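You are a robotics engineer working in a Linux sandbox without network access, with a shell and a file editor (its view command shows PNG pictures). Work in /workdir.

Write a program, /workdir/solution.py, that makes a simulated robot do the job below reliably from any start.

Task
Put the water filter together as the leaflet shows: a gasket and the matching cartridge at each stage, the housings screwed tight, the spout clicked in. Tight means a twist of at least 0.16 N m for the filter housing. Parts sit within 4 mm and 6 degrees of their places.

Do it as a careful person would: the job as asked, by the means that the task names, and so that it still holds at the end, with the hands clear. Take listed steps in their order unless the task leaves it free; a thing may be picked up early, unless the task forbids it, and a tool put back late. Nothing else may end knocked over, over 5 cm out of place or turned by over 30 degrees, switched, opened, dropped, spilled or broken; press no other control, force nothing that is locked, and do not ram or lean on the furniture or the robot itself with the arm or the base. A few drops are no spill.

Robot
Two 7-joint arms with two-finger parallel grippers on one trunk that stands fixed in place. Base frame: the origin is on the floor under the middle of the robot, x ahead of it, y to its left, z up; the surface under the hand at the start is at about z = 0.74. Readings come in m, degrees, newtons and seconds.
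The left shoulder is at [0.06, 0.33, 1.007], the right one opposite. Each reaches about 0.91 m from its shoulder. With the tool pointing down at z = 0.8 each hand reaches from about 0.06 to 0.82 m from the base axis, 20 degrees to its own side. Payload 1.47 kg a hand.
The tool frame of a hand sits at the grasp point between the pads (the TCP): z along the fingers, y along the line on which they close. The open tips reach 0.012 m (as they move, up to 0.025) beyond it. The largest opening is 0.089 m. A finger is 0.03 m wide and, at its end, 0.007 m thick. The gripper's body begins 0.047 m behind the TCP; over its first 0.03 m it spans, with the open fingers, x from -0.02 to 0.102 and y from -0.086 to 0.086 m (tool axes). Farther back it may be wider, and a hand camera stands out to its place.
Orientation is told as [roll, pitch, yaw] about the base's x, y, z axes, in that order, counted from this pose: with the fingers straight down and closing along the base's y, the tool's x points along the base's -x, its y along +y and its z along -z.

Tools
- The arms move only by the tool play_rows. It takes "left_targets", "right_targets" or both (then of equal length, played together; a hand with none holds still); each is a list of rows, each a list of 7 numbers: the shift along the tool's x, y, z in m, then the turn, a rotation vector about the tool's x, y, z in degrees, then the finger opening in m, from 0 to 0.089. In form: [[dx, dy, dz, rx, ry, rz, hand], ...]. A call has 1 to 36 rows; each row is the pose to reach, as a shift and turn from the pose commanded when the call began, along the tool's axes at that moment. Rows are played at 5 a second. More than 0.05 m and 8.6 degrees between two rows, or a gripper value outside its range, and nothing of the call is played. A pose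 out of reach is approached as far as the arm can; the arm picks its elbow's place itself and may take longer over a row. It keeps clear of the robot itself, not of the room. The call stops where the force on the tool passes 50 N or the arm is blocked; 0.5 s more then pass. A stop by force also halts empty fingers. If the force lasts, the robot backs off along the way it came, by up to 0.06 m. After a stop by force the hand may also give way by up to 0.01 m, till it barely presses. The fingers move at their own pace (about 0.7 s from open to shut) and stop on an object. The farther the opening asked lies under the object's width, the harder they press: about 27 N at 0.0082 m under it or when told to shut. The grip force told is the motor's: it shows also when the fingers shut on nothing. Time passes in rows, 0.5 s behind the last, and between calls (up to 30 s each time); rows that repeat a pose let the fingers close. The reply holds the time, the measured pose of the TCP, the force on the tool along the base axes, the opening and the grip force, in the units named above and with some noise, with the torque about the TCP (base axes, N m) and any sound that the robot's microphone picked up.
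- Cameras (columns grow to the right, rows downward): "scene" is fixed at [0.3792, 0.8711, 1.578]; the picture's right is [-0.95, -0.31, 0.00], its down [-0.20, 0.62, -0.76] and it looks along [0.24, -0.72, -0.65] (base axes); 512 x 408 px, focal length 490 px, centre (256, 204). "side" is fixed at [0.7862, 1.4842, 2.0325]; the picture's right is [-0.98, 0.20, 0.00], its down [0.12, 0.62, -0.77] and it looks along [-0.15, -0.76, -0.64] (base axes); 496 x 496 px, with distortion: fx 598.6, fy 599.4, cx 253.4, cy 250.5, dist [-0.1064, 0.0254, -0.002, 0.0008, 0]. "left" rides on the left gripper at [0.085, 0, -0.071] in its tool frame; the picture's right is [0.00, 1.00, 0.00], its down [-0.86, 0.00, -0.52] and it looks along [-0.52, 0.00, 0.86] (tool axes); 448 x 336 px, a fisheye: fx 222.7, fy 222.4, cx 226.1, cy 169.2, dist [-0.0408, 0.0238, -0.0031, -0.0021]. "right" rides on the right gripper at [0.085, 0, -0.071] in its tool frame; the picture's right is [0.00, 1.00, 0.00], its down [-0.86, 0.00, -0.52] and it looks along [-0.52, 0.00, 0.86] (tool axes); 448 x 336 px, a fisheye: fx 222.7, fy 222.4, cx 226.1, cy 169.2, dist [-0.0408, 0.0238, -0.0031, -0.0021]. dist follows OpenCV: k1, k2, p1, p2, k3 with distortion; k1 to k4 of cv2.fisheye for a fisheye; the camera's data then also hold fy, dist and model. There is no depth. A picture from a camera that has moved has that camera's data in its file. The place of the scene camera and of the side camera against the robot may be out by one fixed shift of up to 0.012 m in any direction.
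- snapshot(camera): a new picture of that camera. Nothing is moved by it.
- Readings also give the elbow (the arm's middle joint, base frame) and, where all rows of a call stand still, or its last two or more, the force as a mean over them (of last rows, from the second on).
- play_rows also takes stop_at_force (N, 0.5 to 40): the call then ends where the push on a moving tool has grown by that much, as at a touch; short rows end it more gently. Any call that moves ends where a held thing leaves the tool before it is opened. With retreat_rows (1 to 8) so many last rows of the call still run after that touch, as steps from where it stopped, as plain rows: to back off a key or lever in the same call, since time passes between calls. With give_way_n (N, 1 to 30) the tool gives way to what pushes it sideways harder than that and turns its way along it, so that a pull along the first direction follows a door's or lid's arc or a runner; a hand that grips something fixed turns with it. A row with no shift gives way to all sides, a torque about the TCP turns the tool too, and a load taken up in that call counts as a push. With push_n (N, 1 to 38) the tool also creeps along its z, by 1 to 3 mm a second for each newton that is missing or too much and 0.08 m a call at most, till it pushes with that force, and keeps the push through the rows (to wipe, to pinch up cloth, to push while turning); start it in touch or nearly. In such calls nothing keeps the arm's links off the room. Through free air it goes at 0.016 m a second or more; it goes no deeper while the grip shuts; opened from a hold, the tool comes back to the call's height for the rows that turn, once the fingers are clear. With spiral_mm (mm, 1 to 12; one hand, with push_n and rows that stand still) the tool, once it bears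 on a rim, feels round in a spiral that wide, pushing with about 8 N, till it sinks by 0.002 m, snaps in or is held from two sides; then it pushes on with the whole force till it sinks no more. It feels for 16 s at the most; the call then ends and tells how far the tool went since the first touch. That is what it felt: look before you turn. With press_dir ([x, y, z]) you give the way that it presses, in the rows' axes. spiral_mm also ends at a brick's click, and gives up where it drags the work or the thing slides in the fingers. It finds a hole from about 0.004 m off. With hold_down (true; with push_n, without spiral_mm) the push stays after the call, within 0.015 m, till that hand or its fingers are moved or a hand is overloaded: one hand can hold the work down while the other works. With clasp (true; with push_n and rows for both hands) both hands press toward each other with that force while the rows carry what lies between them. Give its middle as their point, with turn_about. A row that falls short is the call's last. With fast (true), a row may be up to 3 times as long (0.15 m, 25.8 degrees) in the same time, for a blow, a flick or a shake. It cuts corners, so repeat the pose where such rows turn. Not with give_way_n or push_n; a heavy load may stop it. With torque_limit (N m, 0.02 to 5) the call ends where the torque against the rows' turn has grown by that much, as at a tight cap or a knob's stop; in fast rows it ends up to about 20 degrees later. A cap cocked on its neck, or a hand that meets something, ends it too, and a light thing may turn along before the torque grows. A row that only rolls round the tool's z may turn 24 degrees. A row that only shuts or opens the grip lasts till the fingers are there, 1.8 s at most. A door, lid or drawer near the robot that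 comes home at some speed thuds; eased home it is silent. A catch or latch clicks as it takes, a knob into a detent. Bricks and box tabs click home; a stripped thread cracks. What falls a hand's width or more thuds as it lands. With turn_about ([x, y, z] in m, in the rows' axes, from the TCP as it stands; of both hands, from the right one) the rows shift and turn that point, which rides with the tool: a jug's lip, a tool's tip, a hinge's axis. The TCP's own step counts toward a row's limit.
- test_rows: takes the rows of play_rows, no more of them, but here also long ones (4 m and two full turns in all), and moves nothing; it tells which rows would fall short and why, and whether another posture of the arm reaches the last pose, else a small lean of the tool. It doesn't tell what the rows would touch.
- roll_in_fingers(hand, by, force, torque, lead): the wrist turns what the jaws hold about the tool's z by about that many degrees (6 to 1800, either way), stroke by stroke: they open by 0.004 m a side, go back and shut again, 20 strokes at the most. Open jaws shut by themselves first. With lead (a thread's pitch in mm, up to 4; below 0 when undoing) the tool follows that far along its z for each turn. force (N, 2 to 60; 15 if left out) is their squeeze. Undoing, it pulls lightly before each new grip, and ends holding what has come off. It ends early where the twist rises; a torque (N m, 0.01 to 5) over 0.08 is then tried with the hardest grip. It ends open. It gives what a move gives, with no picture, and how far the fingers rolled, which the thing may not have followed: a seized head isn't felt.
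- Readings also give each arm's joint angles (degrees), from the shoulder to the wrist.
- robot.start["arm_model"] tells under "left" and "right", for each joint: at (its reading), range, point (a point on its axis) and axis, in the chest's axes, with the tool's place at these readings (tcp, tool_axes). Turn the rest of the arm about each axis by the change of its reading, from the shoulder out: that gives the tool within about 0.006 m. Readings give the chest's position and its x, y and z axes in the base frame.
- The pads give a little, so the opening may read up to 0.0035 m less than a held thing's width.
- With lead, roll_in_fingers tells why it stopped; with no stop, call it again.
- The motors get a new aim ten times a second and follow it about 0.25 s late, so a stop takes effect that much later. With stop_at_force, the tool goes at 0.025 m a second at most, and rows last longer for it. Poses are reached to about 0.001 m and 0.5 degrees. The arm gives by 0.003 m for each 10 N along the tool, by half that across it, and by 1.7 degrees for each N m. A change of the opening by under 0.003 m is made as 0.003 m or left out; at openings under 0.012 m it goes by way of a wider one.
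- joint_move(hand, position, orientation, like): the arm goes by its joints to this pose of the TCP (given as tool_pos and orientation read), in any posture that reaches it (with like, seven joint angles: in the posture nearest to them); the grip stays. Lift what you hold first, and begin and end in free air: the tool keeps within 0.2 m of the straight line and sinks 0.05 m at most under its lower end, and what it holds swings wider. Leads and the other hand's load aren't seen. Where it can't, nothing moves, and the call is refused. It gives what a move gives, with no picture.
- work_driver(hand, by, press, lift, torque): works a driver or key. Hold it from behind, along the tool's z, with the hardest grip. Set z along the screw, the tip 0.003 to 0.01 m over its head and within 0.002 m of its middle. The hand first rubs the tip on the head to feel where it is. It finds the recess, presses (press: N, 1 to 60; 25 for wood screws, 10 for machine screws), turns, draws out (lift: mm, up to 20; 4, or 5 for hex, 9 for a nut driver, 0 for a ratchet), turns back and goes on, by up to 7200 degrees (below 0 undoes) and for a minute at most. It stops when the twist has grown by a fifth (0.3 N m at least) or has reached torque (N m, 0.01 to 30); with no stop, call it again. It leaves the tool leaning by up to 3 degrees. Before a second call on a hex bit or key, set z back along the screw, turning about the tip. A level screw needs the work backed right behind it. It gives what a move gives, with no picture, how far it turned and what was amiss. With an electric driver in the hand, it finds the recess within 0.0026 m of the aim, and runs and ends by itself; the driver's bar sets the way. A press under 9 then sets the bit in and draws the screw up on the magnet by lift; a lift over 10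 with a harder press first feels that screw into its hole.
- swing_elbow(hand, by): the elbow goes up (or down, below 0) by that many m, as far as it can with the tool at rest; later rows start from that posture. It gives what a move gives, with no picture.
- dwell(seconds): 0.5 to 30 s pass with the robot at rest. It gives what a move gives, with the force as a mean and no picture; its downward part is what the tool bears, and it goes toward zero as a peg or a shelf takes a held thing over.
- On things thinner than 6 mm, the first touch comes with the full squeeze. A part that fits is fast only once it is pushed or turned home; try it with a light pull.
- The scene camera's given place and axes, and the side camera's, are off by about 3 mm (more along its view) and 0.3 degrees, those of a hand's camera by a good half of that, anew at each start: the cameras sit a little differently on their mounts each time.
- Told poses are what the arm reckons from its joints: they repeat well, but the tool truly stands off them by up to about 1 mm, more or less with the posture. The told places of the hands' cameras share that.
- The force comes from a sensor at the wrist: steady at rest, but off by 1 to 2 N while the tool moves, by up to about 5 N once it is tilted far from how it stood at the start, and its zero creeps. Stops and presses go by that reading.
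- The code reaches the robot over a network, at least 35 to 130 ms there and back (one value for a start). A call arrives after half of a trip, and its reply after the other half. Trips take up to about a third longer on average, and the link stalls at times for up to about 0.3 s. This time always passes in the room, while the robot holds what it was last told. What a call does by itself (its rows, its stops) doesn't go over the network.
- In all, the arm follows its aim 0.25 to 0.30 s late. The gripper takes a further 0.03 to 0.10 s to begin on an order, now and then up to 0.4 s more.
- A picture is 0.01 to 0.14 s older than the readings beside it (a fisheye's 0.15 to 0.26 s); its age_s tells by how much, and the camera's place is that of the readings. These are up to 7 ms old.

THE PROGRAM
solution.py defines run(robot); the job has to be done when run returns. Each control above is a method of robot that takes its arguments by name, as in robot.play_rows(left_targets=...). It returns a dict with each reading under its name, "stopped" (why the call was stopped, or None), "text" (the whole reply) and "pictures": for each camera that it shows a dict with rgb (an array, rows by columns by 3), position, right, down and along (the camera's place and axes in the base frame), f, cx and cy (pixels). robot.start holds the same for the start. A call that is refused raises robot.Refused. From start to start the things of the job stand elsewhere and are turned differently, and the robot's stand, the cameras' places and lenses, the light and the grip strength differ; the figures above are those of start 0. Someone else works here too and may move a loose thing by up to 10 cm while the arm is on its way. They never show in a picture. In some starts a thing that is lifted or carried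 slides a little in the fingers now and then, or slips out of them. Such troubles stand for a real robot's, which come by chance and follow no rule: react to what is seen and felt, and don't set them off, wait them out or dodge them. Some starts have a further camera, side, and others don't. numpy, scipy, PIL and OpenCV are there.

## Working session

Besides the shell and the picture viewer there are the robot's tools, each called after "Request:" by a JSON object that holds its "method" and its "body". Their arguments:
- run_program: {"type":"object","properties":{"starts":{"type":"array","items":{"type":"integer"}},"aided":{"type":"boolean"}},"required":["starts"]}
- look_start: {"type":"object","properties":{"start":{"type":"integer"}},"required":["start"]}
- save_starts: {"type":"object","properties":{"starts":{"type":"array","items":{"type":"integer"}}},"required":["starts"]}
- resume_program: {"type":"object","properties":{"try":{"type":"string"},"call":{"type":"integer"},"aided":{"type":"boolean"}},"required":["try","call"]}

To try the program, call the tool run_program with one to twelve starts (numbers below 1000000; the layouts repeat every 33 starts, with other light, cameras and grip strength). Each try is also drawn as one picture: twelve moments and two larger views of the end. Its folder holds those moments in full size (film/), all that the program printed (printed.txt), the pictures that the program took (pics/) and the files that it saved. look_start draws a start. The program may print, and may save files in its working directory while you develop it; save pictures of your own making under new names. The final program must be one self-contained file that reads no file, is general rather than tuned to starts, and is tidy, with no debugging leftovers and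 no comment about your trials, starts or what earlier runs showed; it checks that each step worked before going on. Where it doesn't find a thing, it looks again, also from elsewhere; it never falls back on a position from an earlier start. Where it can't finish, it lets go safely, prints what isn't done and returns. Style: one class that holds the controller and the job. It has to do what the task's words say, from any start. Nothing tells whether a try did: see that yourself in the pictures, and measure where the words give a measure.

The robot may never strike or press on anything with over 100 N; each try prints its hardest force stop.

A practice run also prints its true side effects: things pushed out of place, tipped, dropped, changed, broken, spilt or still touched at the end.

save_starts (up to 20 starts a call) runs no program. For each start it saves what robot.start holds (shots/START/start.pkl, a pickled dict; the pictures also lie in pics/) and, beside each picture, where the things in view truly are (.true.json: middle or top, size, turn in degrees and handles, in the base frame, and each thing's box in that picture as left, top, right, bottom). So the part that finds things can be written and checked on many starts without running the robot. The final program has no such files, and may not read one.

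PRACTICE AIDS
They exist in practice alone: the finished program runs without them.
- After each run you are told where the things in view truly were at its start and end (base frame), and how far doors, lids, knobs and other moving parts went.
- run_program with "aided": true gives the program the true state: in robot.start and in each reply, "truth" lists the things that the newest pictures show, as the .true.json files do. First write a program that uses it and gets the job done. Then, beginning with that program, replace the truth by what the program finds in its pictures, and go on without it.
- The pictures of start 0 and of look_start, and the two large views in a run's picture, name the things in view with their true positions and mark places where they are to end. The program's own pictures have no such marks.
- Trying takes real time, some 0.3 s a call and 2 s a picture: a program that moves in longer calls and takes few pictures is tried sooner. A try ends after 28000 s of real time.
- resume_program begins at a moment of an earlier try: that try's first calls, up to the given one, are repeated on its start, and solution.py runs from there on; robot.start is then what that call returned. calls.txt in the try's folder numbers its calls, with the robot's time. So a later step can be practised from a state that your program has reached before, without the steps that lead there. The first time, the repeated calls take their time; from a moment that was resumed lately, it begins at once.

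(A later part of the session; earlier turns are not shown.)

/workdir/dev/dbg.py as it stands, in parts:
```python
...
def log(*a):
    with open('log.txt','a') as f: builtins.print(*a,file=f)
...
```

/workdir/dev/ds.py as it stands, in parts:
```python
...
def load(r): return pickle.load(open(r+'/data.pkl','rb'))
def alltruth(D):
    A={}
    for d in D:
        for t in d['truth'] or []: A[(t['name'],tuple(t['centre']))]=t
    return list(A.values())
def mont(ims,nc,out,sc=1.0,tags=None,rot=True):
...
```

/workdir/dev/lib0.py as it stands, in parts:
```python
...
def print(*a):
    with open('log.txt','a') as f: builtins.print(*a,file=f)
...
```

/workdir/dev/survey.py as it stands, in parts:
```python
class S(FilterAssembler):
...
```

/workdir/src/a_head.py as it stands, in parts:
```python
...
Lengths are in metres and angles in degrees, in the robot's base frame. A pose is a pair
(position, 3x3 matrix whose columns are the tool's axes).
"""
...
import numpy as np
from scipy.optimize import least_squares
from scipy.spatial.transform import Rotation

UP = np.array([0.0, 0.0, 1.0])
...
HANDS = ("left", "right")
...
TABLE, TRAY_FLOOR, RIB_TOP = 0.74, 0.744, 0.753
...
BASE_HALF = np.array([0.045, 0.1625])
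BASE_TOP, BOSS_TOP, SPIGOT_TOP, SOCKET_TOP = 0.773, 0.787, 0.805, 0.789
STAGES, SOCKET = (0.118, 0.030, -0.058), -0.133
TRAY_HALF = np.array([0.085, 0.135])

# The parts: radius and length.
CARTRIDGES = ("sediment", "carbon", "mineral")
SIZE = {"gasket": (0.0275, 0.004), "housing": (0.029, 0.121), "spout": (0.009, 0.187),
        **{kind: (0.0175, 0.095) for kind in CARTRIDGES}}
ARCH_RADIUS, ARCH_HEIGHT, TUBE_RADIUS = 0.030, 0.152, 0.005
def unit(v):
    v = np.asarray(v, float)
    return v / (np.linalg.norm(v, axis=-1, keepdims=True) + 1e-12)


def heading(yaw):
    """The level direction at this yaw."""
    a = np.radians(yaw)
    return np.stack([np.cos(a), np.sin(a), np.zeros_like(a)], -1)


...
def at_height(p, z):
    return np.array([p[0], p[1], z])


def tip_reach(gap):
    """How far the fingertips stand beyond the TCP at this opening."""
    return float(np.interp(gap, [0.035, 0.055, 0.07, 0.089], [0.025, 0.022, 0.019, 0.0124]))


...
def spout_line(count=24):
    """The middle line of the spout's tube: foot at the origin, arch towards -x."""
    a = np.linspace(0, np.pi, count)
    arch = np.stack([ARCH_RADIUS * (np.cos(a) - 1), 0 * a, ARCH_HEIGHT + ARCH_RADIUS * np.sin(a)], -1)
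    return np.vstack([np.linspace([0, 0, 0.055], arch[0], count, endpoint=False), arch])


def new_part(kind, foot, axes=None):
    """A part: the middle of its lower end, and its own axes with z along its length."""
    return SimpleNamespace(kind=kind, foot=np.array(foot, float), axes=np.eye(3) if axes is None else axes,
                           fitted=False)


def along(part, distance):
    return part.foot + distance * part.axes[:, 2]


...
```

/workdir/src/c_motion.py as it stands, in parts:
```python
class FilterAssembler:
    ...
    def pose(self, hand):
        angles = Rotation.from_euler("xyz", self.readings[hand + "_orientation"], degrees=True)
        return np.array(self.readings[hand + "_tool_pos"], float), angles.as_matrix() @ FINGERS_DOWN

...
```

View /workdir/view/v1.png

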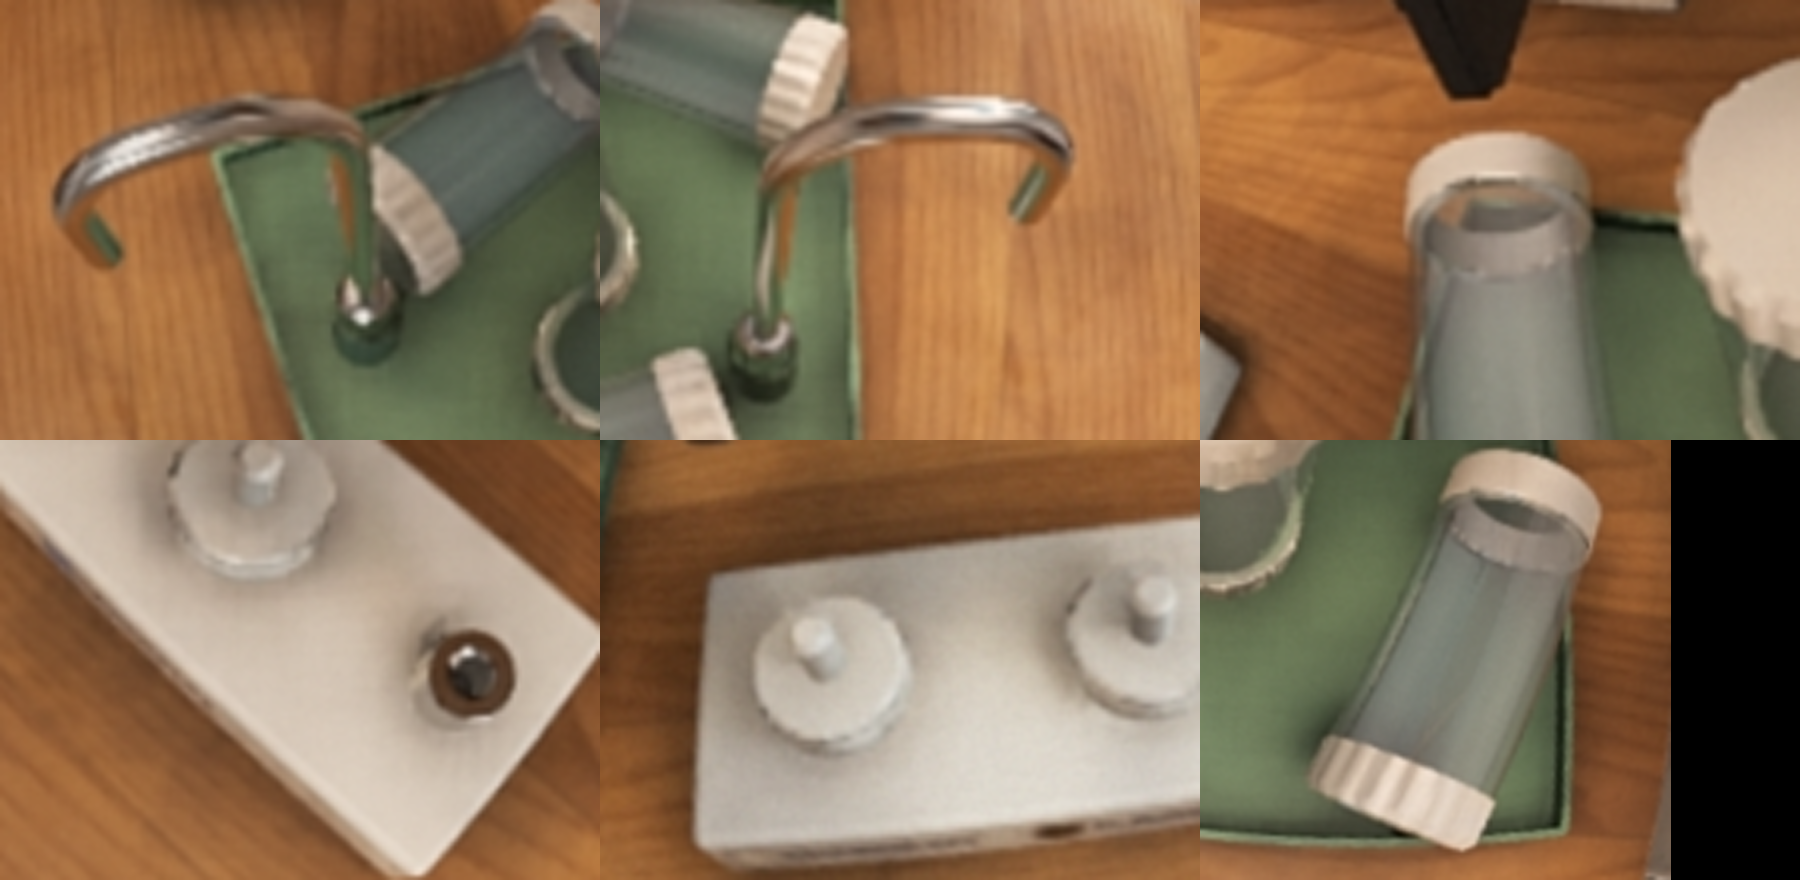

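```bash
cd /workdir; cat > src/b_vision.py <<'E'

# ---------------------------------------------------------------------- outlines
# A shape is a table of edge points: place, tangent, the two faces that meet there, and rounding.

def edge_table(points, tangents, front, back, radius):
    columns = np.broadcast_arrays(points, tangents, front, back)
    return np.hstack([*columns, np.full((len(points), 1), radius)])


def crease(points, face, other, radius=0.0):
    return np.vstack([edge_table(points, np.cross(a, b), a, b, radius) for a, b in ((face, other), (other, face))])


def tube(line, radius):
    tangents = unit(np.gradient(line, axis=0))
    return np.vstack([edge_table(line, way * tangents, 0.0, 0.0, radius) for way in (1, -1)])


def box_shape(half, height, rounding):
    tables = []
    for out in heading(np.arange(0, 360, 90.0)):
        side = np.cross(UP, out)
        span = abs(side[:2]) @ half - 0.006
        line = out * (abs(out[:2]) @ half - rounding) + np.outer(np.linspace(-span, span, int(span / 0.005)), side)
        tables += [crease(line + (height - rounding) * UP, out, UP, rounding),
                   crease(line + rounding * UP, out, -UP, rounding)]
    return np.vstack(tables)


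def drum_shape(radius, low, high):
    out = heading(np.arange(0, 360, 12.0))
    line = np.outer(np.linspace(low + 0.003, high - 0.003, 2 + int((high - low) / 0.007)), UP)
    return np.vstack([tube(line, radius), crease(radius * out + low * UP, out, -UP),
                      crease(radius * out + high * UP, out, UP)])


def ring_shape(long=0.025, wide=0.025):
    return tube(heading(np.arange(0, 360, 10.0)) * [long, wide, 0] + 0.002 * UP, 0.0027)


SHAPES = {"base": box_shape(BASE_HALF, BASE_TOP - TABLE, 0.0), "tray": box_shape(TRAY_HALF, RIB_TOP - TABLE, 0.0),
          "gasket": ring_shape(), "spout": tube(spout_line(), TUBE_RADIUS),
          "housing": np.vstack([drum_shape(0.0285, 0.101, 0.121), drum_shape(0.0285, 0, 0.013)]),
          **{kind: drum_shape(0.0175, 0, 0.095) for kind in CARTRIDGES}}

# For each kind: its colour map, and the mix of red, green and blue in which it outshines what is round it.
LOOKS = {"base": ("white", (0, 0, 1)), "tray": ("green", (-1, 1, 0)), "gasket": ("red", (1, -1.4, 0)),
         "housing": ("white", (0, 0, 1)), "sediment": ("white", (0, 0, 1)), "carbon": ("black", (-0.5, -1, 0)),
         "mineral": ("blue", (-0.7, 0, 0.7)), "spout": (None, None)}


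def outline(shape, foot, axes, eye):
    """The edge points, the way out of the silhouette at each, and whether each is on the silhouette.

    `foot` and `axes` may hold many poses at once.
    """
    points, tangents, front, back, radius = shape[:, :3], shape[:, 3:6], shape[:, 6:9], shape[:, 9:12], shape[:, 12:]
    rays = points - (eye - foot)[..., None, :] @ axes
    shown = ((rays * front).sum(-1) <= 0) & ((rays * back).sum(-1) >= 0)
    out = np.cross(rays, tangents)
    distance = np.sqrt((out ** 2).sum(-1, keepdims=True)) + 1e-9
    out /= distance
    points = points + out * radius / np.sqrt(1 - np.minimum(radius / distance, 0.7) ** 2)
    to_base = np.swapaxes(axes, -1, -2)
    return foot[..., None, :] + points @ to_base, out @ to_base, shown & (distance[..., 0] > 2 * radius[:, 0])


# ---------------------------------------------------------------------- pictures

def ramp(x, zero, one):
    return np.clip((x - zero) / (one - zero), 0, 1)


def chroma(rgb):
    red, green, blue = np.log(cv2.GaussianBlur(rgb, (0, 0), 0.6) + 4).transpose(2, 0, 1)
    return red - green, blue - green


def balanced(rgb):
    """The picture with exposure and colour cast evened out on the table's wood."""
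    rgb = rgb.astype(np.float32)
    red, blue = chroma(rgb)
    wood = (abs(red - 0.43) < 0.2) & (abs(blue + 0.58) < 0.17)
    return rgb * np.float32(WOOD / np.median(rgb[wood], 0)) if wood.sum() > 1000 else rgb


def colour_maps(rgb):
    red, blue = chroma(rgb)
    light = rgb.max(-1)
    return {"white": ramp(rgb[..., 2], 85, 125) * ramp(red, 0.36, 0.26) * ramp(red, -0.14, -0.05) * ramp(blue, -0.42, -0.3),
            "green": ramp(red, 0.2, 0.08) * ramp(blue, -0.08, -0.16) * ramp(red + blue, -0.05, -0.2) * ramp(light, 190, 160),
            "red": ramp(red + blue, 0.15, 0.35) * ramp(red, 0.4, 0.6),
            "blue": ramp(blue - red, 0.25, 0.55),
            "black": ramp(light, 72, 52) * ramp(red + blue, -0.22, -0.1) * ramp(red, 0.45, 0.3)}


def project(view, points):
    local = (points - view.eye) @ view.axes
    off_axis = np.hypot(local[..., 0], local[..., 1]) + 1e-9
    angle = np.minimum(np.arctan2(off_axis, local[..., 2]), 1.5)
    bent = angle * np.polyval([*view.lens[::-1], 1], angle * angle)
    return local[..., :2] * (bent / off_axis)[..., None] * view.focal + view.centre


def sample(image, pixels):
    """The image's values at these places; 0 outside it."""
    flat = pixels.reshape(-1, 2).astype(np.float32)
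    padded = np.resize(flat, (len(flat) // 1024 + 1, 1024, 2))
    values = cv2.remap(image, padded, None, cv2.INTER_LINEAR)
    return values.reshape(-1, *image.shape[2:])[:len(flat)].reshape(pixels.shape[:-1] + image.shape[2:])


def new_view(hand, picture, pose, gap):
    """A picture of a hand's fisheye, with a mask of the pixels that the gripper leaves free."""
    rgb = balanced(picture["rgb"])
    view = SimpleNamespace(hand=hand, pose=pose, rgb=rgb, maps=colour_maps(rgb), eye=np.array(picture["position"], float),
                           axes=np.array([picture["right"], picture["down"], picture["along"]], float).T,
                           focal=np.array([picture["f"], picture.get("fy", picture["f"])]),
                           centre=np.array([picture["cx"], picture["cy"]]), lens=list(picture["dist"])[:4])
    free = np.zeros(rgb.shape[:2], np.uint8)
    cv2.circle(free, tuple(int(v) for v in view.centre), int(0.96 * view.focal[0]), 1, -1)
    for corners in gripper_blocks(gap):
        pixels = project(view, pose[0] + corners @ pose[1].T)
        cv2.fillConvexPoly(free, cv2.convexHull(pixels.round().astype(np.int32)), 0)
    view.free = cv2.erode(free, np.ones((5, 5), np.uint8), borderValue=0).astype(np.float32)
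    return view


def gripper_blocks(gap):
    """Convex blocks in the tool frame that cover the gripper as its own camera sees it."""
    tip, half = tip_reach(gap), gap / 2
    knuckle = np.interp(gap, [0, 0.04, 0.066, 0.089], [0.052, 0.070, 0.081, 0.088])
    blocks = [list(product((-0.03, 0.031), np.linspace(-0.056, 0.056, 7), (-0.047, -0.06)))]
    for side in (1, -1):
        root = list(product((-0.016, 0.016), side * np.array([half - 0.001, half + 0.018]), [tip - 0.046]))
        blocks.append(root + list(product((-0.016, 0.016), side * np.array([half - 0.001, half + 0.008]), [tip])))
        blocks.append(root + list(product((-0.012, 0.012), side * np.array([0.03, knuckle]), (tip - 0.07, -0.075))))
    return [np.array(block) for block in blocks]


def remount(view, change):
    """Shifts and turns the camera on its hand by a small change, told in the tool's axes."""
    frame = view.pose[1]
    view.eye = view.eye + frame @ change[:3]
    view.axes = Rotation.from_rotvec(frame @ change[3:]).as_matrix() @ view.axes


def unhidden(view, points, spheres):
    """Which points the camera sees past the spheres."""
    rays, centres = points - view.eye, spheres[:, :3] - view.eye
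    lengths = np.linalg.norm(rays, axis=-1, keepdims=True)
    ahead = rays / lengths @ centres.T
    return ~((ahead > 0) & (ahead < lengths) & ((centres ** 2).sum(-1) - ahead ** 2 < spheres[:, 3] ** 2)).any(-1)


def find_edges(view, mix, points, out, reach):
    """Looks `reach` pixels to both sides of each point for the edge.

    Gives the size of a pixel there, the edge's offset in pixels, and how much it is to be trusted.
    """
    pixels = project(view, points)
    across = project(view, points + 1e-4 * out) - pixels
    pixel_size = 1e-4 / np.linalg.norm(across, axis=-1)
    steps = np.arange(-reach - 1, reach + 1.1, 0.5)
    lines = pixels[:, None] + steps[:, None] * unit(across)[:, None]
    profile = gaussian_filter1d(sample(view.rgb, lines), 1.0, axis=1)
    slope = profile[:, :-2] - profile[:, 2:]
    slope = np.linalg.norm(slope, axis=-1) if mix is None else slope @ mix
    steps, rows = steps[1:-1], np.arange(len(points))
    best = 1 + np.argmax((slope * (1 - 0.6 * (steps / reach) ** 2))[:, 1:-1], 1)
    before, peak, after = (slope[rows, best + k] for k in (-1, 0, 1))
    offset = steps[best] + np.clip(0.25 * (after - before) / np.maximum(2 * peak - before - after, 1e-3), -0.5, 0.5)
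    free = sample(view.free, lines[rows, best + 1]) * sample(view.free, pixels)
    return pixel_size, offset, ramp(peak, 3, 12) * (free > 0.99)
E
python - <<'E'
import re
s=open('/workdir/src/a_head.py').read()
s=s.replace("from scipy.optimize import least_squares\n","from scipy.ndimage import gaussian_filter1d\n")
s=s.replace("TRAY_HALF = np.array([0.085, 0.135])\n","TRAY_HALF = np.array([0.085, 0.135])\nWOOD = np.array([165.0, 107.0, 59.0])\n")
open('/workdir/src/a_head.py','w').write(s)
E
cat > dev/pv.py <<'E'
import sys,time; sys.path.insert(0,'/workdir/dev')
from ds import *
exec(open('/workdir/src/a_head.py').read()+open('/workdir/src/b_vision.py').read())
np.set_printoptions(precision=3,suppress=True,linewidth=220)
def V(d): return new_view(d['hand'],d['pic'],d['pose'],d['gap'])
def cmap(v):
    m=v.maps; im=m['white'][...,None]*[255,255,255]+m['green'][...,None]*[0,160,0]+m['red'][...,None]*[255,0,0]+m['blue'][...,None]*[0,0,255]+m['black'][...,None]*[200,0,200]
    return im*(0.4+0.6*v.free[...,None])+(1-v.free[...,None])*40
def masked(v): return v.rgb*(0.6+0.4*v.free[...,None])+(1-v.free[...,None])*[0,0,70]
E
python - <<'E'
import sys; sys.path.insert(0,'/workdir/dev')
from pv import *
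ims=[]
for r,i in (('30',2),('30',17),('8',2),('8',17),('31',8),('28',20)):
    D=load(f'/workdir/runs/021_start{r}'); v=V(D[i]); ims+=[masked(v),cmap(v)]
mont(ims,4,'/workdir/view/v1.png')
E
```

```text
(no output)
```

View /workdir/view/v1.png

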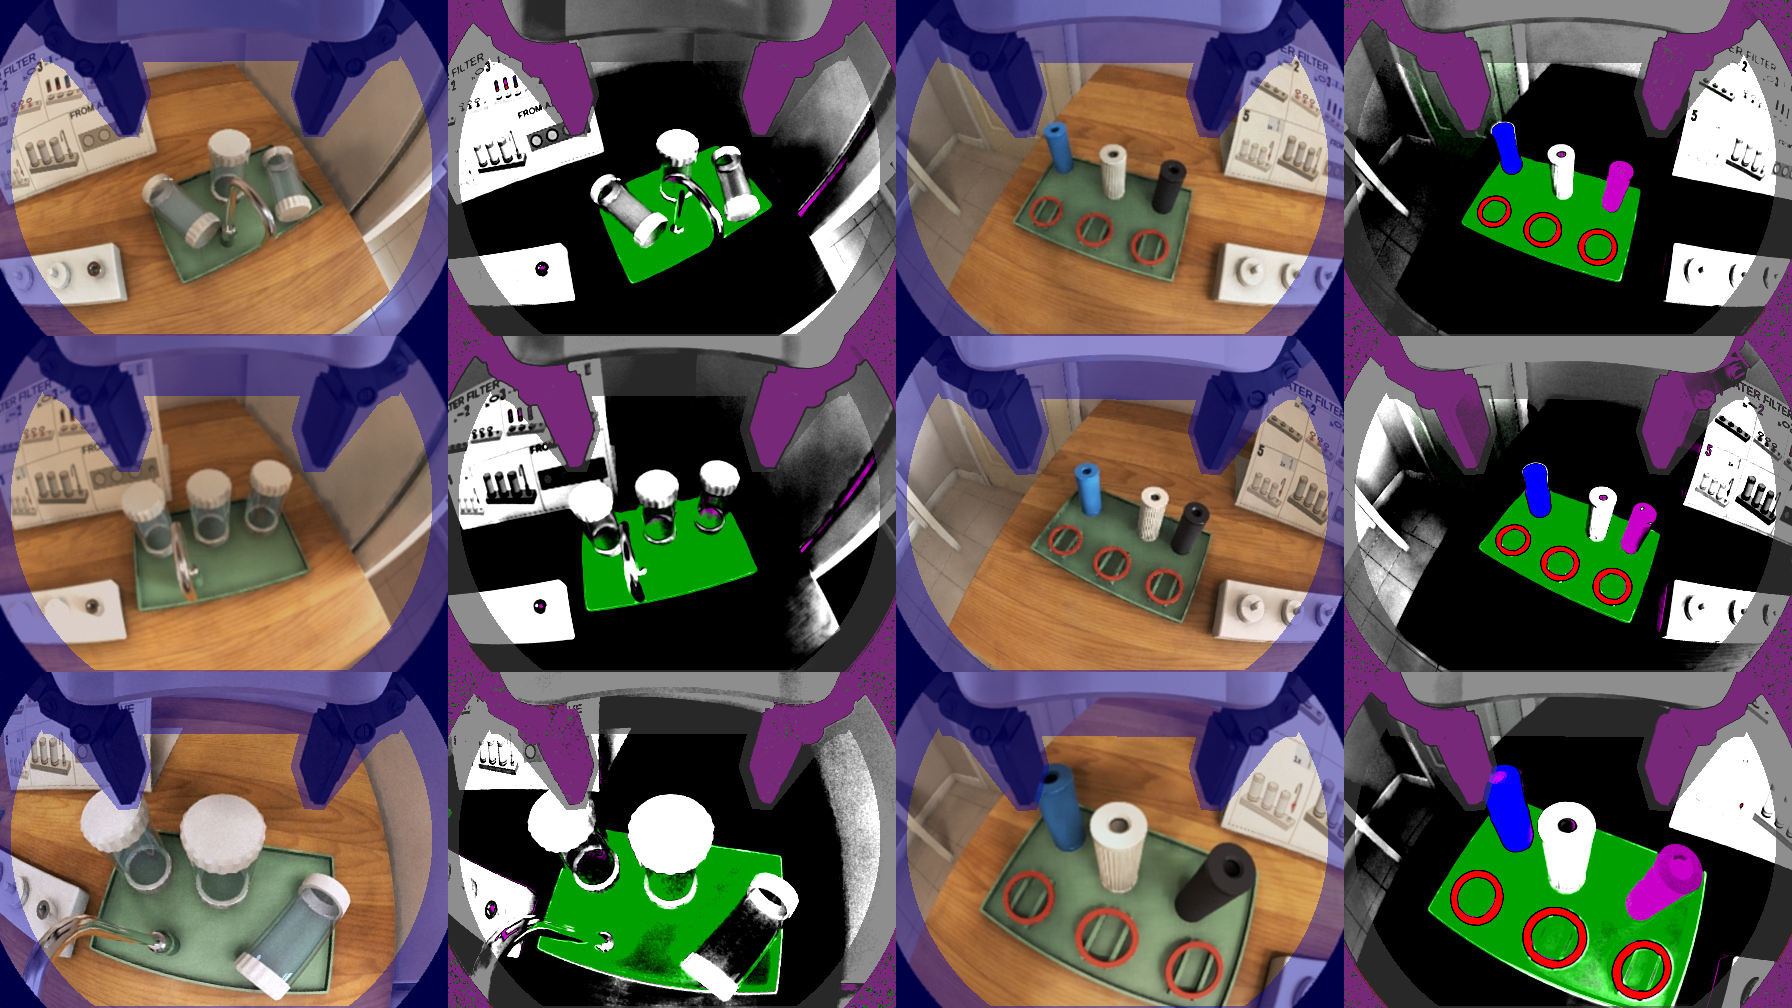

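```bash
cd /workdir; python - <<'E'
s=open('src/b_vision.py').read()
s=s.replace('''    return {"white": ramp(rgb[..., 2], 85, 125) * ramp(red, 0.36, 0.26) * ramp(red, -0.14, -0.05) * ramp(blue, -0.42, -0.3),
            "green": ramp(red, 0.2, 0.08) * ramp(blue, -0.08, -0.16) * ramp(red + blue, -0.05, -0.2) * ramp(light, 190, 160),
''','''    green = ramp(red, 0.2, 0.08) * ramp(blue, -0.08, -0.16) * ramp(red + blue, -0.1, -0.24) * ramp(light, 210, 180)
    return {"green": green,
            "white": (1 - green) * ramp(rgb[..., 2], 85, 125) * ramp(abs(red - 0.11), 0.25, 0.15) * ramp(blue, -0.42, -0.3),
''').replace("0.96 * view.focal","0.98 * view.focal")
s+='''

def middle(part):
    return along(part, SIZE[part.kind][1] / 2 if part.kind in SIZE else 0.0)


def refine(part, views, spread, reaches=(5, 3, 2, 2), others=None, frame=np.eye(3), shape=None, camera_spread=0.0):
    """Moves the part until its outline lies on the edges in the views.

    `spread` tells how far it may be off: along the axes of `frame`, and round them in degrees.
    With a `camera_spread` the camera's mounting is fitted too, and its change is returned.
    """
    shape = SHAPES[part.kind] if shape is None else shape
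    spread = np.r_[spread[:3], np.radians(spread[3:]), 0.6, camera_spread * np.repeat([0.002, 0.004], 3)] + 1e-9
    total = np.zeros(13)
    for reach in reaches:
        pivot, lines = middle(part), []
        for view in views:
            points, out, shown = outline(shape, part.foot, part.axes, view.eye)
            shown &= (points - view.eye) @ view.axes[:, 2] > 0.02
            if others is not None:
                shown[shown] = unhidden(view, points[shown], others)
            points, out, tool = points[shown], out[shown], view.pose[1]
            if len(points):
                pixel_size, offset, trust = find_edges(view, LOOKS[part.kind][1], points, out, reach)
                effects = np.c_[out @ frame, np.cross(points - pivot, out) @ frame, pixel_size,
                                -out @ tool, -np.cross(points - view.eye, out) @ tool] / pixel_size[:, None]
                lines.append(np.c_[effects * spread, offset, trust])
        if not lines:
            break
        effects, offset, trust = np.split(np.vstack(lines), [13, 14], axis=1)
        miss = offset
        for tolerance in np.geomspace(reach, 0.15 * reach, 6):
            weighted = effects * trust / (1 + (miss / tolerance) ** 2) ** 2
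            step = np.linalg.solve(weighted.T @ effects + np.eye(13), (weighted * offset).sum(0) - total)
            miss = offset - effects @ step[:, None]
        total = (total + step) * (np.arange(13) != 6)
        step *= spread
        swing = Rotation.from_rotvec(frame @ step[3:6]).as_matrix()
        part.foot, part.axes = pivot + frame @ step[:3] + swing @ (part.foot - pivot), swing @ part.axes
        for view in views if camera_spread else ():
            remount(view, step[7:])
        part.dbg=(step[6],np.sqrt(np.median(miss[trust>0.5]**2)),int((trust>0.5).sum()),np.mean(abs(miss[trust>0.5])<0.7))
    return (total * spread)[7:]
'''
open('src/b_vision.py','w').write(s)
E
cat >> dev/pv.py <<'E'
def draw(v,parts,sc=2,shape=None,im=None):
    im=cv2.resize(np.clip(v.rgb if im is None else im,0,255).astype(np.uint8),None,fx=sc,fy=sc,interpolation=cv2.INTER_CUBIC)
    for p in parts:
        P,o,sh=outline(SHAPES[p.kind] if shape is None else shape,p.foot,p.axes,v.eye)
        for u in project(v,P[sh]): cv2.circle(im,tuple(int(round(x*16)) for x in (u+0.5)*sc-0.5),16,(0,255,255),-1,cv2.LINE_AA,4)
    return im
def tbase(D):
    b=[t for t in alltruth(D) if 'base' in t['name']][0]; return new_part('base',at_height(b['centre'],TABLE))
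E
cat > dev/t1.py <<'E'
from pv import *
R=[]
for r in RUNS:
    D=load(r)
    for h in HANDS:
        vs=[V(d) for d in D if d['hand']==h and d['tag']=='cal']; b=tbase(D); t0=b.foot.copy()
        m=refine(b,vs,(.01,.01,.001,.2,.2,3),reaches=(8,5,3,2,2),camera_spread=1)
        print(r[-7:],h[0],(b.foot-t0)*1000,np.degrees(Rotation.from_matrix(b.axes).as_rotvec()),'cam',m[:3]*1000,np.degrees(m[3:]),np.array(b.dbg))
        for v in vs:
            P,o,sh=outline(SHAPES['base'],b.foot,b.axes,v.eye); S=SHAPES['base'][sh]
            sz,off,tr=find_edges(v,(0,0,1),P[sh],o[sh],2)
            ray=unit(P[sh]-v.eye); side=S[:,6:9]+S[:,9:12]; top=side[:,2]>0; side[:,2]=0
            el=np.degrees(np.arctan2((ray*side).sum(1),-ray[:,2]))
            R.append(np.c_[top,abs(side[:,1])>0.5,el,off*sz*1000,off,tr,side[:,0]+side[:,1]])
R=np.vstack(R); R=R[R[:,5]>0.5]
for top in (1,0):
  for end in (0,1):
    for sg in (1,-1):
      for lo in range(-60,70,15):
        k=(R[:,0]==top)&(R[:,1]==end)&(R[:,2]>=lo)&(R[:,2]<lo+15)&(R[:,6]*sg>0)
        if k.sum()>30: print('top' if top else 'bot','end' if end else 'long',sg,lo,k.sum(),'mm %.2f px %.2f sd %.2f'%(np.median(R[k,3]),np.median(R[k,4]),R[k,4].std()))
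E
cd dev; python t1.py
```

```text
start10 l [ 1.188 -0.233 -0.73 ] [-0.071 -0.019  0.01 ] cam [ 1.333  1.547 -2.938] [-0.084  0.071 -0.03 ] [ -0.68    0.161 349.      0.971]
start10 r [-0.961  0.691 -0.442] [ 0.026  0.004 -0.079] cam [ 0.129  1.506 -1.759] [-0.058  0.01  -0.028] [ -0.579   0.141 347.      0.899]
start13 l [-0.375 -0.493  0.205] [-0.051 -0.004 -0.167] cam [-0.361 -0.656  0.821] [ 0.025 -0.012  0.012] [ -0.444   0.198 347.      0.836]
start13 r [ 0.344 -0.776 -0.465] [ 0.017  0.036 -0.091] cam [-0.434  0.722 -1.875] [ 0.018 -0.168 -0.015] [ -0.657   0.191 349.      0.954]
start14 l [ 0.897 -0.41  -0.081] [ 0.057 -0.016  0.019] cam [ 0.726  1.135 -0.335] [-0.029  0.038 -0.021] [ -0.63    0.157 347.      0.914]
start14 r [ 0.083 -0.705 -0.496] [-0.029 -0.002 -0.112] cam [ 1.029 -0.428 -1.988] [0.075 0.065 0.007] [ -0.551   0.157 350.      0.877]
start17 l [-0.665  0.273 -0.147] [-0.031  0.018  0.034] cam [-2.105 -0.496 -0.592] [ 0.007 -0.057  0.01 ] [ -0.261   0.25  341.      0.809]
start17 r [ 0.005  0.814 -0.535] [ 0.03   0.008 -0.03 ] cam [-0.217  0.837 -2.132] [-0.106 -0.073 -0.016] [ -0.656   0.184 341.      0.971]
start18 l [-0.4   -0.191  0.108] [-0.092 -0.03  -0.249] cam [ 0.346 -0.812  0.463] [0.05  0.061 0.012] [ -0.435   0.23  343.      0.875]
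start18 r [-0.218 -0.469 -0.547] [-0.048 -0.004 -0.254] cam [-1.009  0.577 -2.2  ] [ 0.004 -0.056 -0.013] [ -0.603   0.138 342.      0.921]
start28 l [-0.291 -0.094 -0.244] [-0.016 -0.003  0.008] cam [-0.772  1.287 -0.956] [-0.096 -0.078 -0.025] [ -0.485   0.189 347.      0.899]
start28 r [ 0.321 -0.832  0.25 ] [-0.012  0.004 -0.098] cam [-1.09   1.845  1.   ] [-0.143 -0.088 -0.037] [ -0.138   0.166 347.      0.827]
_start3 l [-1.465 -1.499 -0.906] [ 0.142 -0.019 -0.187] cam [ 1.28  -0.903 -3.614] [-0.036  0.03   0.017] [ -0.952   0.267 342.      0.865]
_start3 r [ 0.068  0.955 -0.202] [ 0.051 -0.011 -0.04 ] cam [-1.611  2.074 -0.788] [-0.079 -0.089 -0.041] [ -0.788   0.214 345.      0.904]
start30 l [-0.322 -0.724 -0.203] [-0.105 -0.01  -0.069] cam [ 0.214  0.317 -0.818] [-0.003 -0.02  -0.007] [ -0.475   0.186 347.      0.908]
start30 r [-0.416 -0.273 -0.886] [-0.018 -0.018 -0.16 ] cam [-0.012 -0.277 -3.58 ] [0.004 0.053 0.005] [ -0.732   0.204 348.      0.885]
start31 l [ 0.711 -0.731 -0.34 ] [-0.006  0.009  0.021] cam [-2.091  1.352 -1.381] [-0.062 -0.035 -0.025] [ -0.733   0.22  337.      0.878]
start31 r [-0.11  -0.588 -0.227] [ 0.017 -0.011 -0.15 ] cam [-1.509  1.634 -0.901] [-0.094 -0.03  -0.032] [ -0.55    0.202 341.      0.874]
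_start4 l [-0.746 -1.278  0.273] [-0.056 -0.026 -0.113] cam [-3.214  0.118  1.084] [-0.061 -0.125 -0.005] [ -0.295   0.213 338.      0.861]
_start4 r [ 1.072 -0.08  -0.231] [ 0.03   0.013 -0.251] cam [-2.989  0.191 -0.926] [-0.073 -0.161 -0.006] [ -0.591   0.226 343.      0.88 ]
_start5 l [-0.704 -1.625  0.434] [-0.063 -0.006 -0.317] cam [0.827 1.013 1.721] [-0.069 -0.053 -0.022] [ -0.509   0.225 346.      0.855]
_start5 r [-0.978 -0.118 -0.08 ] [ 0.051 -0.006 -0.175] cam [-0.975 -0.709 -0.309] [ 0.007 -0.099  0.014] [ -0.5     0.154 346.      0.876]
_start8 l [ 0.782  1.27  -0.316] [-0.045 -0.031 -0.081] cam [-0.345 -0.175 -1.264] [ 0.043 -0.025  0.003] [ -0.835   0.181 343.      0.898]
_start8 r [-0.43   0.244 -0.009] [ 0.001 -0.006 -0.114] cam [-1.531  1.557 -0.037] [-0.077 -0.042 -0.031] [ -0.124   0.185 342.      0.825]
_start2 l [-0.298 -1.869 -0.331] [-0.001 -0.041 -0.316] cam [-0.837 -0.616 -1.318] [-0.153  0.038  0.01 ] [ -0.568   0.196 340.      0.915]
_start2 r [-0.056  0.112 -0.58 ] [-0.039 -0.009  0.014] cam [-1.122  0.877 -2.302] [-0.051 -0.063 -0.018] [ -0.482   0.199 344.      0.866]
top long 1 0 838 mm -0.49 px -0.42 sd 0.35
top long 1 15 1181 mm -0.81 px -0.67 sd 0.28
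top long 1 30 1115 mm -1.02 px -0.79 sd 0.39
top long -1 0 238 mm -0.41 px -0.36 sd 0.26
top long -1 15 1514 mm -0.53 px -0.47 sd 0.29
top end 1 0 168 mm -0.50 px -0.44 sd 0.48
top end 1 15 105 mm -0.75 px -0.62 sd 0.57
top end 1 30 319 mm -0.79 px -0.60 sd 0.39
top end 1 45 82 mm -0.34 px -0.21 sd 0.39
top end -1 0 168 mm -0.62 px -0.57 sd 0.41
top end -1 15 105 mm -0.91 px -0.75 sd 0.36
top end -1 30 298 mm -0.62 px -0.48 sd 0.47
top end -1 45 100 mm -0.61 px -0.37 sd 0.63
bot long 1 -15 699 mm -0.40 px -0.33 sd 0.34
bot long -1 -15 2022 mm -1.15 px -0.93 sd 0.50
```

```bash
cd /workdir; cat > dev/t2.py <<'E'
from pv import *
import copy
DS=[load(r) for r in RUNS]
VS=[(D,h,[V(d) for d in D if d['hand']==h and d['tag'] in('cal','label','find')]) for D in DS for h in HANDS]
for hx,hy,top,r in eval(sys.argv[1]):
    sh=box_shape(np.array([hx,hy]),top,r); sh=sh[(sh[:,8]+sh[:,11])>0] if len(sys.argv)>2 else sh; O=[]
    for D,h,vs in VS:
        vs=[copy.copy(v) for v in vs]; b=tbase(D); t0=b.foot.copy()
        m=refine(b,vs,(.01,.01,.0007,.2,.2,3),reaches=(8,5,3,2,2),camera_spread=1,shape=sh)
        O.append(np.r_[(b.foot-t0)*1000,m[:3]*1000,np.degrees(m[3:]),b.dbg[0],b.dbg[1],b.dbg[3]])
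    O=np.array(O); print(hx,hy,top,r,'\n  ',O.mean(0),'\n  ',O.std(0))
E
cd dev; python t2.py "[(.045,.1625,.033,0),(.045,.1625,.033,.002),(.045,.1625,.032,.002),(.045,.1625,.033,.003),(.045,.1625,.032,.001),(.045,.162,.033,.002)]"
```

```text
0.045 0.1625 0.033 0 
   [-0.185 -0.377  0.026 -1.132  0.487 -0.838 -0.047  0.062 -0.009 -0.713  0.229  0.859] 
   [0.607 0.771 0.222 1.27  0.941 1.716 0.067 0.096 0.094 0.177 0.034 0.042]
0.045 0.1625 0.033 0.002 
   [-0.21  -0.378  0.125 -1.031  0.474 -0.104 -0.049  0.056 -0.014 -0.517  0.212  0.897] 
   [0.614 0.75  0.213 1.274 0.935 1.707 0.064 0.1   0.09  0.166 0.038 0.051]
0.045 0.1625 0.032 0.002 
   [-0.201 -0.384  0.219 -1.048  0.474  0.467 -0.047  0.073 -0.022 -0.427  0.206  0.904] 
   [0.608 0.73  0.22  1.299 0.944 1.757 0.065 0.102 0.089 0.149 0.043 0.057]
0.045 0.1625 0.033 0.003 
   [-0.209 -0.373  0.158 -0.941  0.468  0.19  -0.05   0.045 -0.019 -0.39   0.199  0.897] 
   [0.605 0.726 0.215 1.279 0.941 1.747 0.065 0.103 0.084 0.146 0.044 0.063]
0.045 0.1625 0.032 0.001 
   [-0.194 -0.384  0.177 -1.112  0.483  0.15  -0.046  0.08  -0.016 -0.545  0.222  0.892] 
   [0.609 0.742 0.216 1.282 0.937 1.747 0.066 0.1   0.095 0.164 0.042 0.047]
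0.045 0.162 0.033 0.002 
   [-0.287 -0.354  0.202 -1.328  0.499  0.427 -0.044  0.07  -0.009 -0.599  0.209  0.903] 
   [0.607 0.686 0.214 1.296 0.924 1.733 0.068 0.1   0.095 0.153 0.035 0.051]
```

```bash
cd /workdir; sed -i 's/for hx,hy,top,r in eval/for hx,hy,top,r,dc in eval/; s/vs=\[copy.copy(v) for v in vs\];/vs=[copy.copy(v) for v in vs]; [setattr(v,"centre",v.centre+dc) for v in vs];/' dev/t2.py; cd dev; python t2.py "[(.045,.1625,.033,.003,-.5),(.045,.1625,.033,.003,.5),(.045,.1625,.033,.004,-.5),(.045,.1625,.032,.003,-.5),(.045,.1625,.033,.005,-.5)]"
```

```text
0.045 0.1625 0.033 0.003 
   [-0.213 -0.319  0.194 -0.69   0.117  0.271  0.006  0.122 -0.006 -0.386  0.206  0.892] 
   [0.604 0.731 0.206 1.245 0.939 1.701 0.063 0.106 0.103 0.152 0.047 0.066]
0.045 0.1625 0.033 0.003 
   [-0.207 -0.418  0.122 -1.193  0.801  0.115 -0.111 -0.033 -0.032 -0.393  0.199  0.901] 
   [0.61  0.733 0.22  1.294 0.936 1.754 0.07  0.099 0.072 0.144 0.042 0.059]
0.045 0.1625 0.033 0.004 
   [-0.209 -0.312  0.229 -0.583  0.127  0.552  0.007  0.11  -0.009 -0.258  0.194  0.89 ] 
   [0.598 0.718 0.214 1.273 0.95  1.714 0.065 0.11  0.095 0.136 0.043 0.073]
0.045 0.1625 0.032 0.003 
   [-0.199 -0.327  0.299 -0.679  0.129  0.819  0.011  0.137 -0.012 -0.295  0.201  0.89 ] 
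   [0.599 0.711 0.228 1.269 0.95  1.731 0.067 0.111 0.101 0.139 0.044 0.067]
0.045 0.1625 0.033 0.005 
   [-0.196 -0.308  0.273 -0.435  0.121  0.793  0.007  0.091 -0.014 -0.121  0.185  0.89 ] 
   [0.592 0.707 0.233 1.3   0.963 1.712 0.067 0.114 0.087 0.125 0.043 0.076]
```

```bash
cd /workdir; sed -i 's/centre=np.array(\[picture\["cx"\], picture\["cy"\]\])/centre=np.array([picture["cx"], picture["cy"]]) - 0.5/; s/BASE_TOP - TABLE, 0.0)/BASE_TOP - TABLE, 0.004)/' src/b_vision.py
cat > dev/t1.py <<'E'
from pv import *
R=[];O=[]
top=SHAPES['base'][(SHAPES['base'][:,8]+SHAPES['base'][:,11])>0]
for r in RUNS:
    D=load(r)
    for h in HANDS:
        vs=[V(d) for d in D if d['hand']==h and d['tag'] in('cal','label','find')]; b=tbase(D); t0=b.foot.copy()
        m=refine(b,vs,(.01,.01,.0007,.2,.2,3),reaches=(8,5,3,2,2),camera_spread=1,shape=top)
        O.append(np.r_[(b.foot-t0)*1000,m[:3]*1000,np.degrees(m[3:]),b.dbg[0],b.dbg[1],b.dbg[3]])
        for v in vs:
            P,o,sh=outline(SHAPES['base'],b.foot,b.axes,v.eye); S=SHAPES['base'][sh]
            sz,off,tr=find_edges(v,(0,0,1),P[sh],o[sh],3)
            ray=unit(P[sh]-v.eye); side=S[:,6:9]+S[:,9:12]; tp=side[:,2]>0; side[:,2]=0
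            el=np.degrees(np.arctan2((ray*side).sum(1),-ray[:,2]))
            R.append(np.c_[tp,abs(side[:,1])>0.5,el,off*sz*1000,off,tr,side[:,0]+side[:,1]])
O=np.array(O); print(O.mean(0),'\n',O.std(0))
R=np.vstack(R); R=R[R[:,5]>0.5]
for tp in (1,0):
  for end in (0,1):
    for sg in (1,-1):
      for lo in range(-60,70,10):
        k=(R[:,0]==tp)&(R[:,1]==end)&(R[:,2]>=lo)&(R[:,2]<lo+10)&(R[:,6]*sg>0)
        if k.sum()>60: print('top' if tp else 'bot','end' if end else 'long',sg,lo,k.sum(),'mm %.2f px %.2f sd %.2f'%(np.median(R[k,3]),np.median(R[k,4]),R[k,4].std()))
E
cd dev; python t1.py
```

```text
[-0.229 -0.345  0.087 -0.339  0.174 -0.005  0.014  0.057 -0.002  0.003  0.144  0.945] 
 [0.607 0.71  0.214 1.255 0.906 1.65  0.074 0.101 0.063 0.196 0.03  0.043]
top long 1 0 762 mm -0.05 px -0.04 sd 0.25
top long 1 10 89 mm -0.24 px -0.22 sd 0.18
top long 1 20 1136 mm -0.06 px -0.05 sd 0.36
top long 1 30 1072 mm -0.18 px -0.14 sd 0.39
top long 1 40 806 mm 0.10 px 0.05 sd 0.26
top long 1 60 363 mm 0.55 px 0.42 sd 0.79
top long -1 0 142 mm -0.09 px -0.08 sd 0.25
top long -1 10 783 mm -0.05 px -0.04 sd 0.24
top long -1 20 806 mm -0.06 px -0.05 sd 0.30
top end 1 0 63 mm -0.33 px -0.19 sd 0.51
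top end 1 10 161 mm 0.01 px 0.01 sd 0.47
top end 1 20 133 mm -0.01 px -0.00 sd 0.41
top end 1 30 230 mm -0.11 px -0.08 sd 0.42
top end 1 40 296 mm 0.13 px 0.10 sd 0.38
top end -1 10 210 mm -0.08 px -0.06 sd 0.50
top end -1 20 140 mm 0.00 px 0.00 sd 0.28
top end -1 30 177 mm 0.14 px 0.11 sd 0.49
top end -1 40 228 mm 0.07 px 0.04 sd 0.51
top end -1 50 147 mm 0.05 px 0.04 sd 0.92
bot long 1 -10 699 mm -0.15 px -0.12 sd 0.43
bot long 1 0 78 mm 0.37 px 0.30 sd 0.20
bot long -1 -50 403 mm -3.02 px -2.65 sd 0.39
bot long -1 -40 806 mm -1.56 px -0.82 sd 0.31
bot long -1 -20 988 mm -0.41 px -0.33 sd 0.55
bot long -1 -10 1027 mm -0.59 px -0.50 sd 0.81
```

```bash
cd /workdir; python - <<'E'
import json,glob,numpy as np
for s in range(0,33):
    A={}
    for f in glob.glob(f'shots/{s}/pics/*.true.json'):
        J=json.load(open(f)); J=J if isinstance(J,list) else J.get('things',J)
        for t in J: A[(t['name'],tuple(t['centre']))]=t
    T=list(A.values()); b=[t for t in T if 'base' in t['name']][0]
    sp=[t for t in T if 'spout' in t['name']]; tr=[t for t in T if 'tray' in t['name'] and t['centre'][1]<b['centre'][1]]
    if not sp or not tr: print(s,'-'); continue
    sp=sp[0]; tr=tr[0]; a=np.radians(tr['yaw']+90); R=np.array([[np.cos(a),np.sin(a)],[-np.sin(a),np.cos(a)]])
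    print(s,R@(np.array(sp['centre'][:2])-tr['centre'][:2]).round(3)*1000//1,sp['yaw']-tr['yaw'],sp['tilt'],tr['yaw']+90,np.round(np.array(tr['centre'][:2])-[0,b['centre'][1]],3),end=' | ' if s%2==0 else '\n')
E
```

```text
0 [-80.  43.] 0.0 2 6.0 [ 0.724 -0.355] | 1 -
2 -
3 [-81.  43.] 0.0 2 -6.0 [ 0.723 -0.371]
4 -
5 [-80.  44.] 0.0 2 -17.0 [ 0.718 -0.35 ]
6 -
7 -Traceback (most recent call last):
  File "<stdin>", line 7, in <module>
IndexError: list index out of range
```

```bash
cd /workdir/dev; python - <<'E'
from pv import *
for r in RUNS:
    T=alltruth(load(r)); b=[t for t in T if 'base' in t['name']][0]
    sp=[t for t in T if 'spout' in t['name']][0]; tr=[t for t in T if 'tray' in t['name'] and t['centre'][1]<b['centre'][1]][0]
    a=np.radians(tr['yaw']+90); R=np.array([[np.cos(a),np.sin(a)],[-np.sin(a),np.cos(a)]])
    print(r[-7:],(R@(np.array(sp['centre'][:2])-tr['centre'][:2])*1000).round(),sp['yaw']-tr['yaw'],sp['tilt'],tr['yaw']+90,np.round(np.array(tr['centre'][:2])-[0,b['centre'][1]],3))
E
```

```text
start10 [-80.  44.] 0.0 2 -7.0 [ 0.719 -0.323]
start13 [-80.  45.] 0.0 2 -1.0 [ 0.707 -0.318]
start14 [-81.  43.] 0.0 2 5.0 [ 0.726 -0.324]
start17 [-80.  43.] 0.0 2 -5.0 [ 0.719 -0.338]
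start18 [-81.  43.] 1.0 2 3.0 [ 0.723 -0.352]
start28 [-81.  44.] 0.0 2 10.0 [ 0.719 -0.348]
_start3 [-80.  44.] 0.0 2 -6.0 [ 0.723 -0.371]
start30 [-81.  44.] 0.0 2 10.0 [ 0.715 -0.371]
start31 [-79.  45.] 0.0 2 2.0 [ 0.714 -0.321]
_start4 [-80.  45.] 0.0 2 -4.0 [ 0.717 -0.363]
_start5 [-80.  45.] 0.0 2 -17.0 [ 0.718 -0.35 ]
_start8 [-80.  45.] 0.0 2 -4.0 [ 0.714 -0.334]
_start2 [-80.  45.] 0.0 2 4.0 [ 0.704 -0.333]
```

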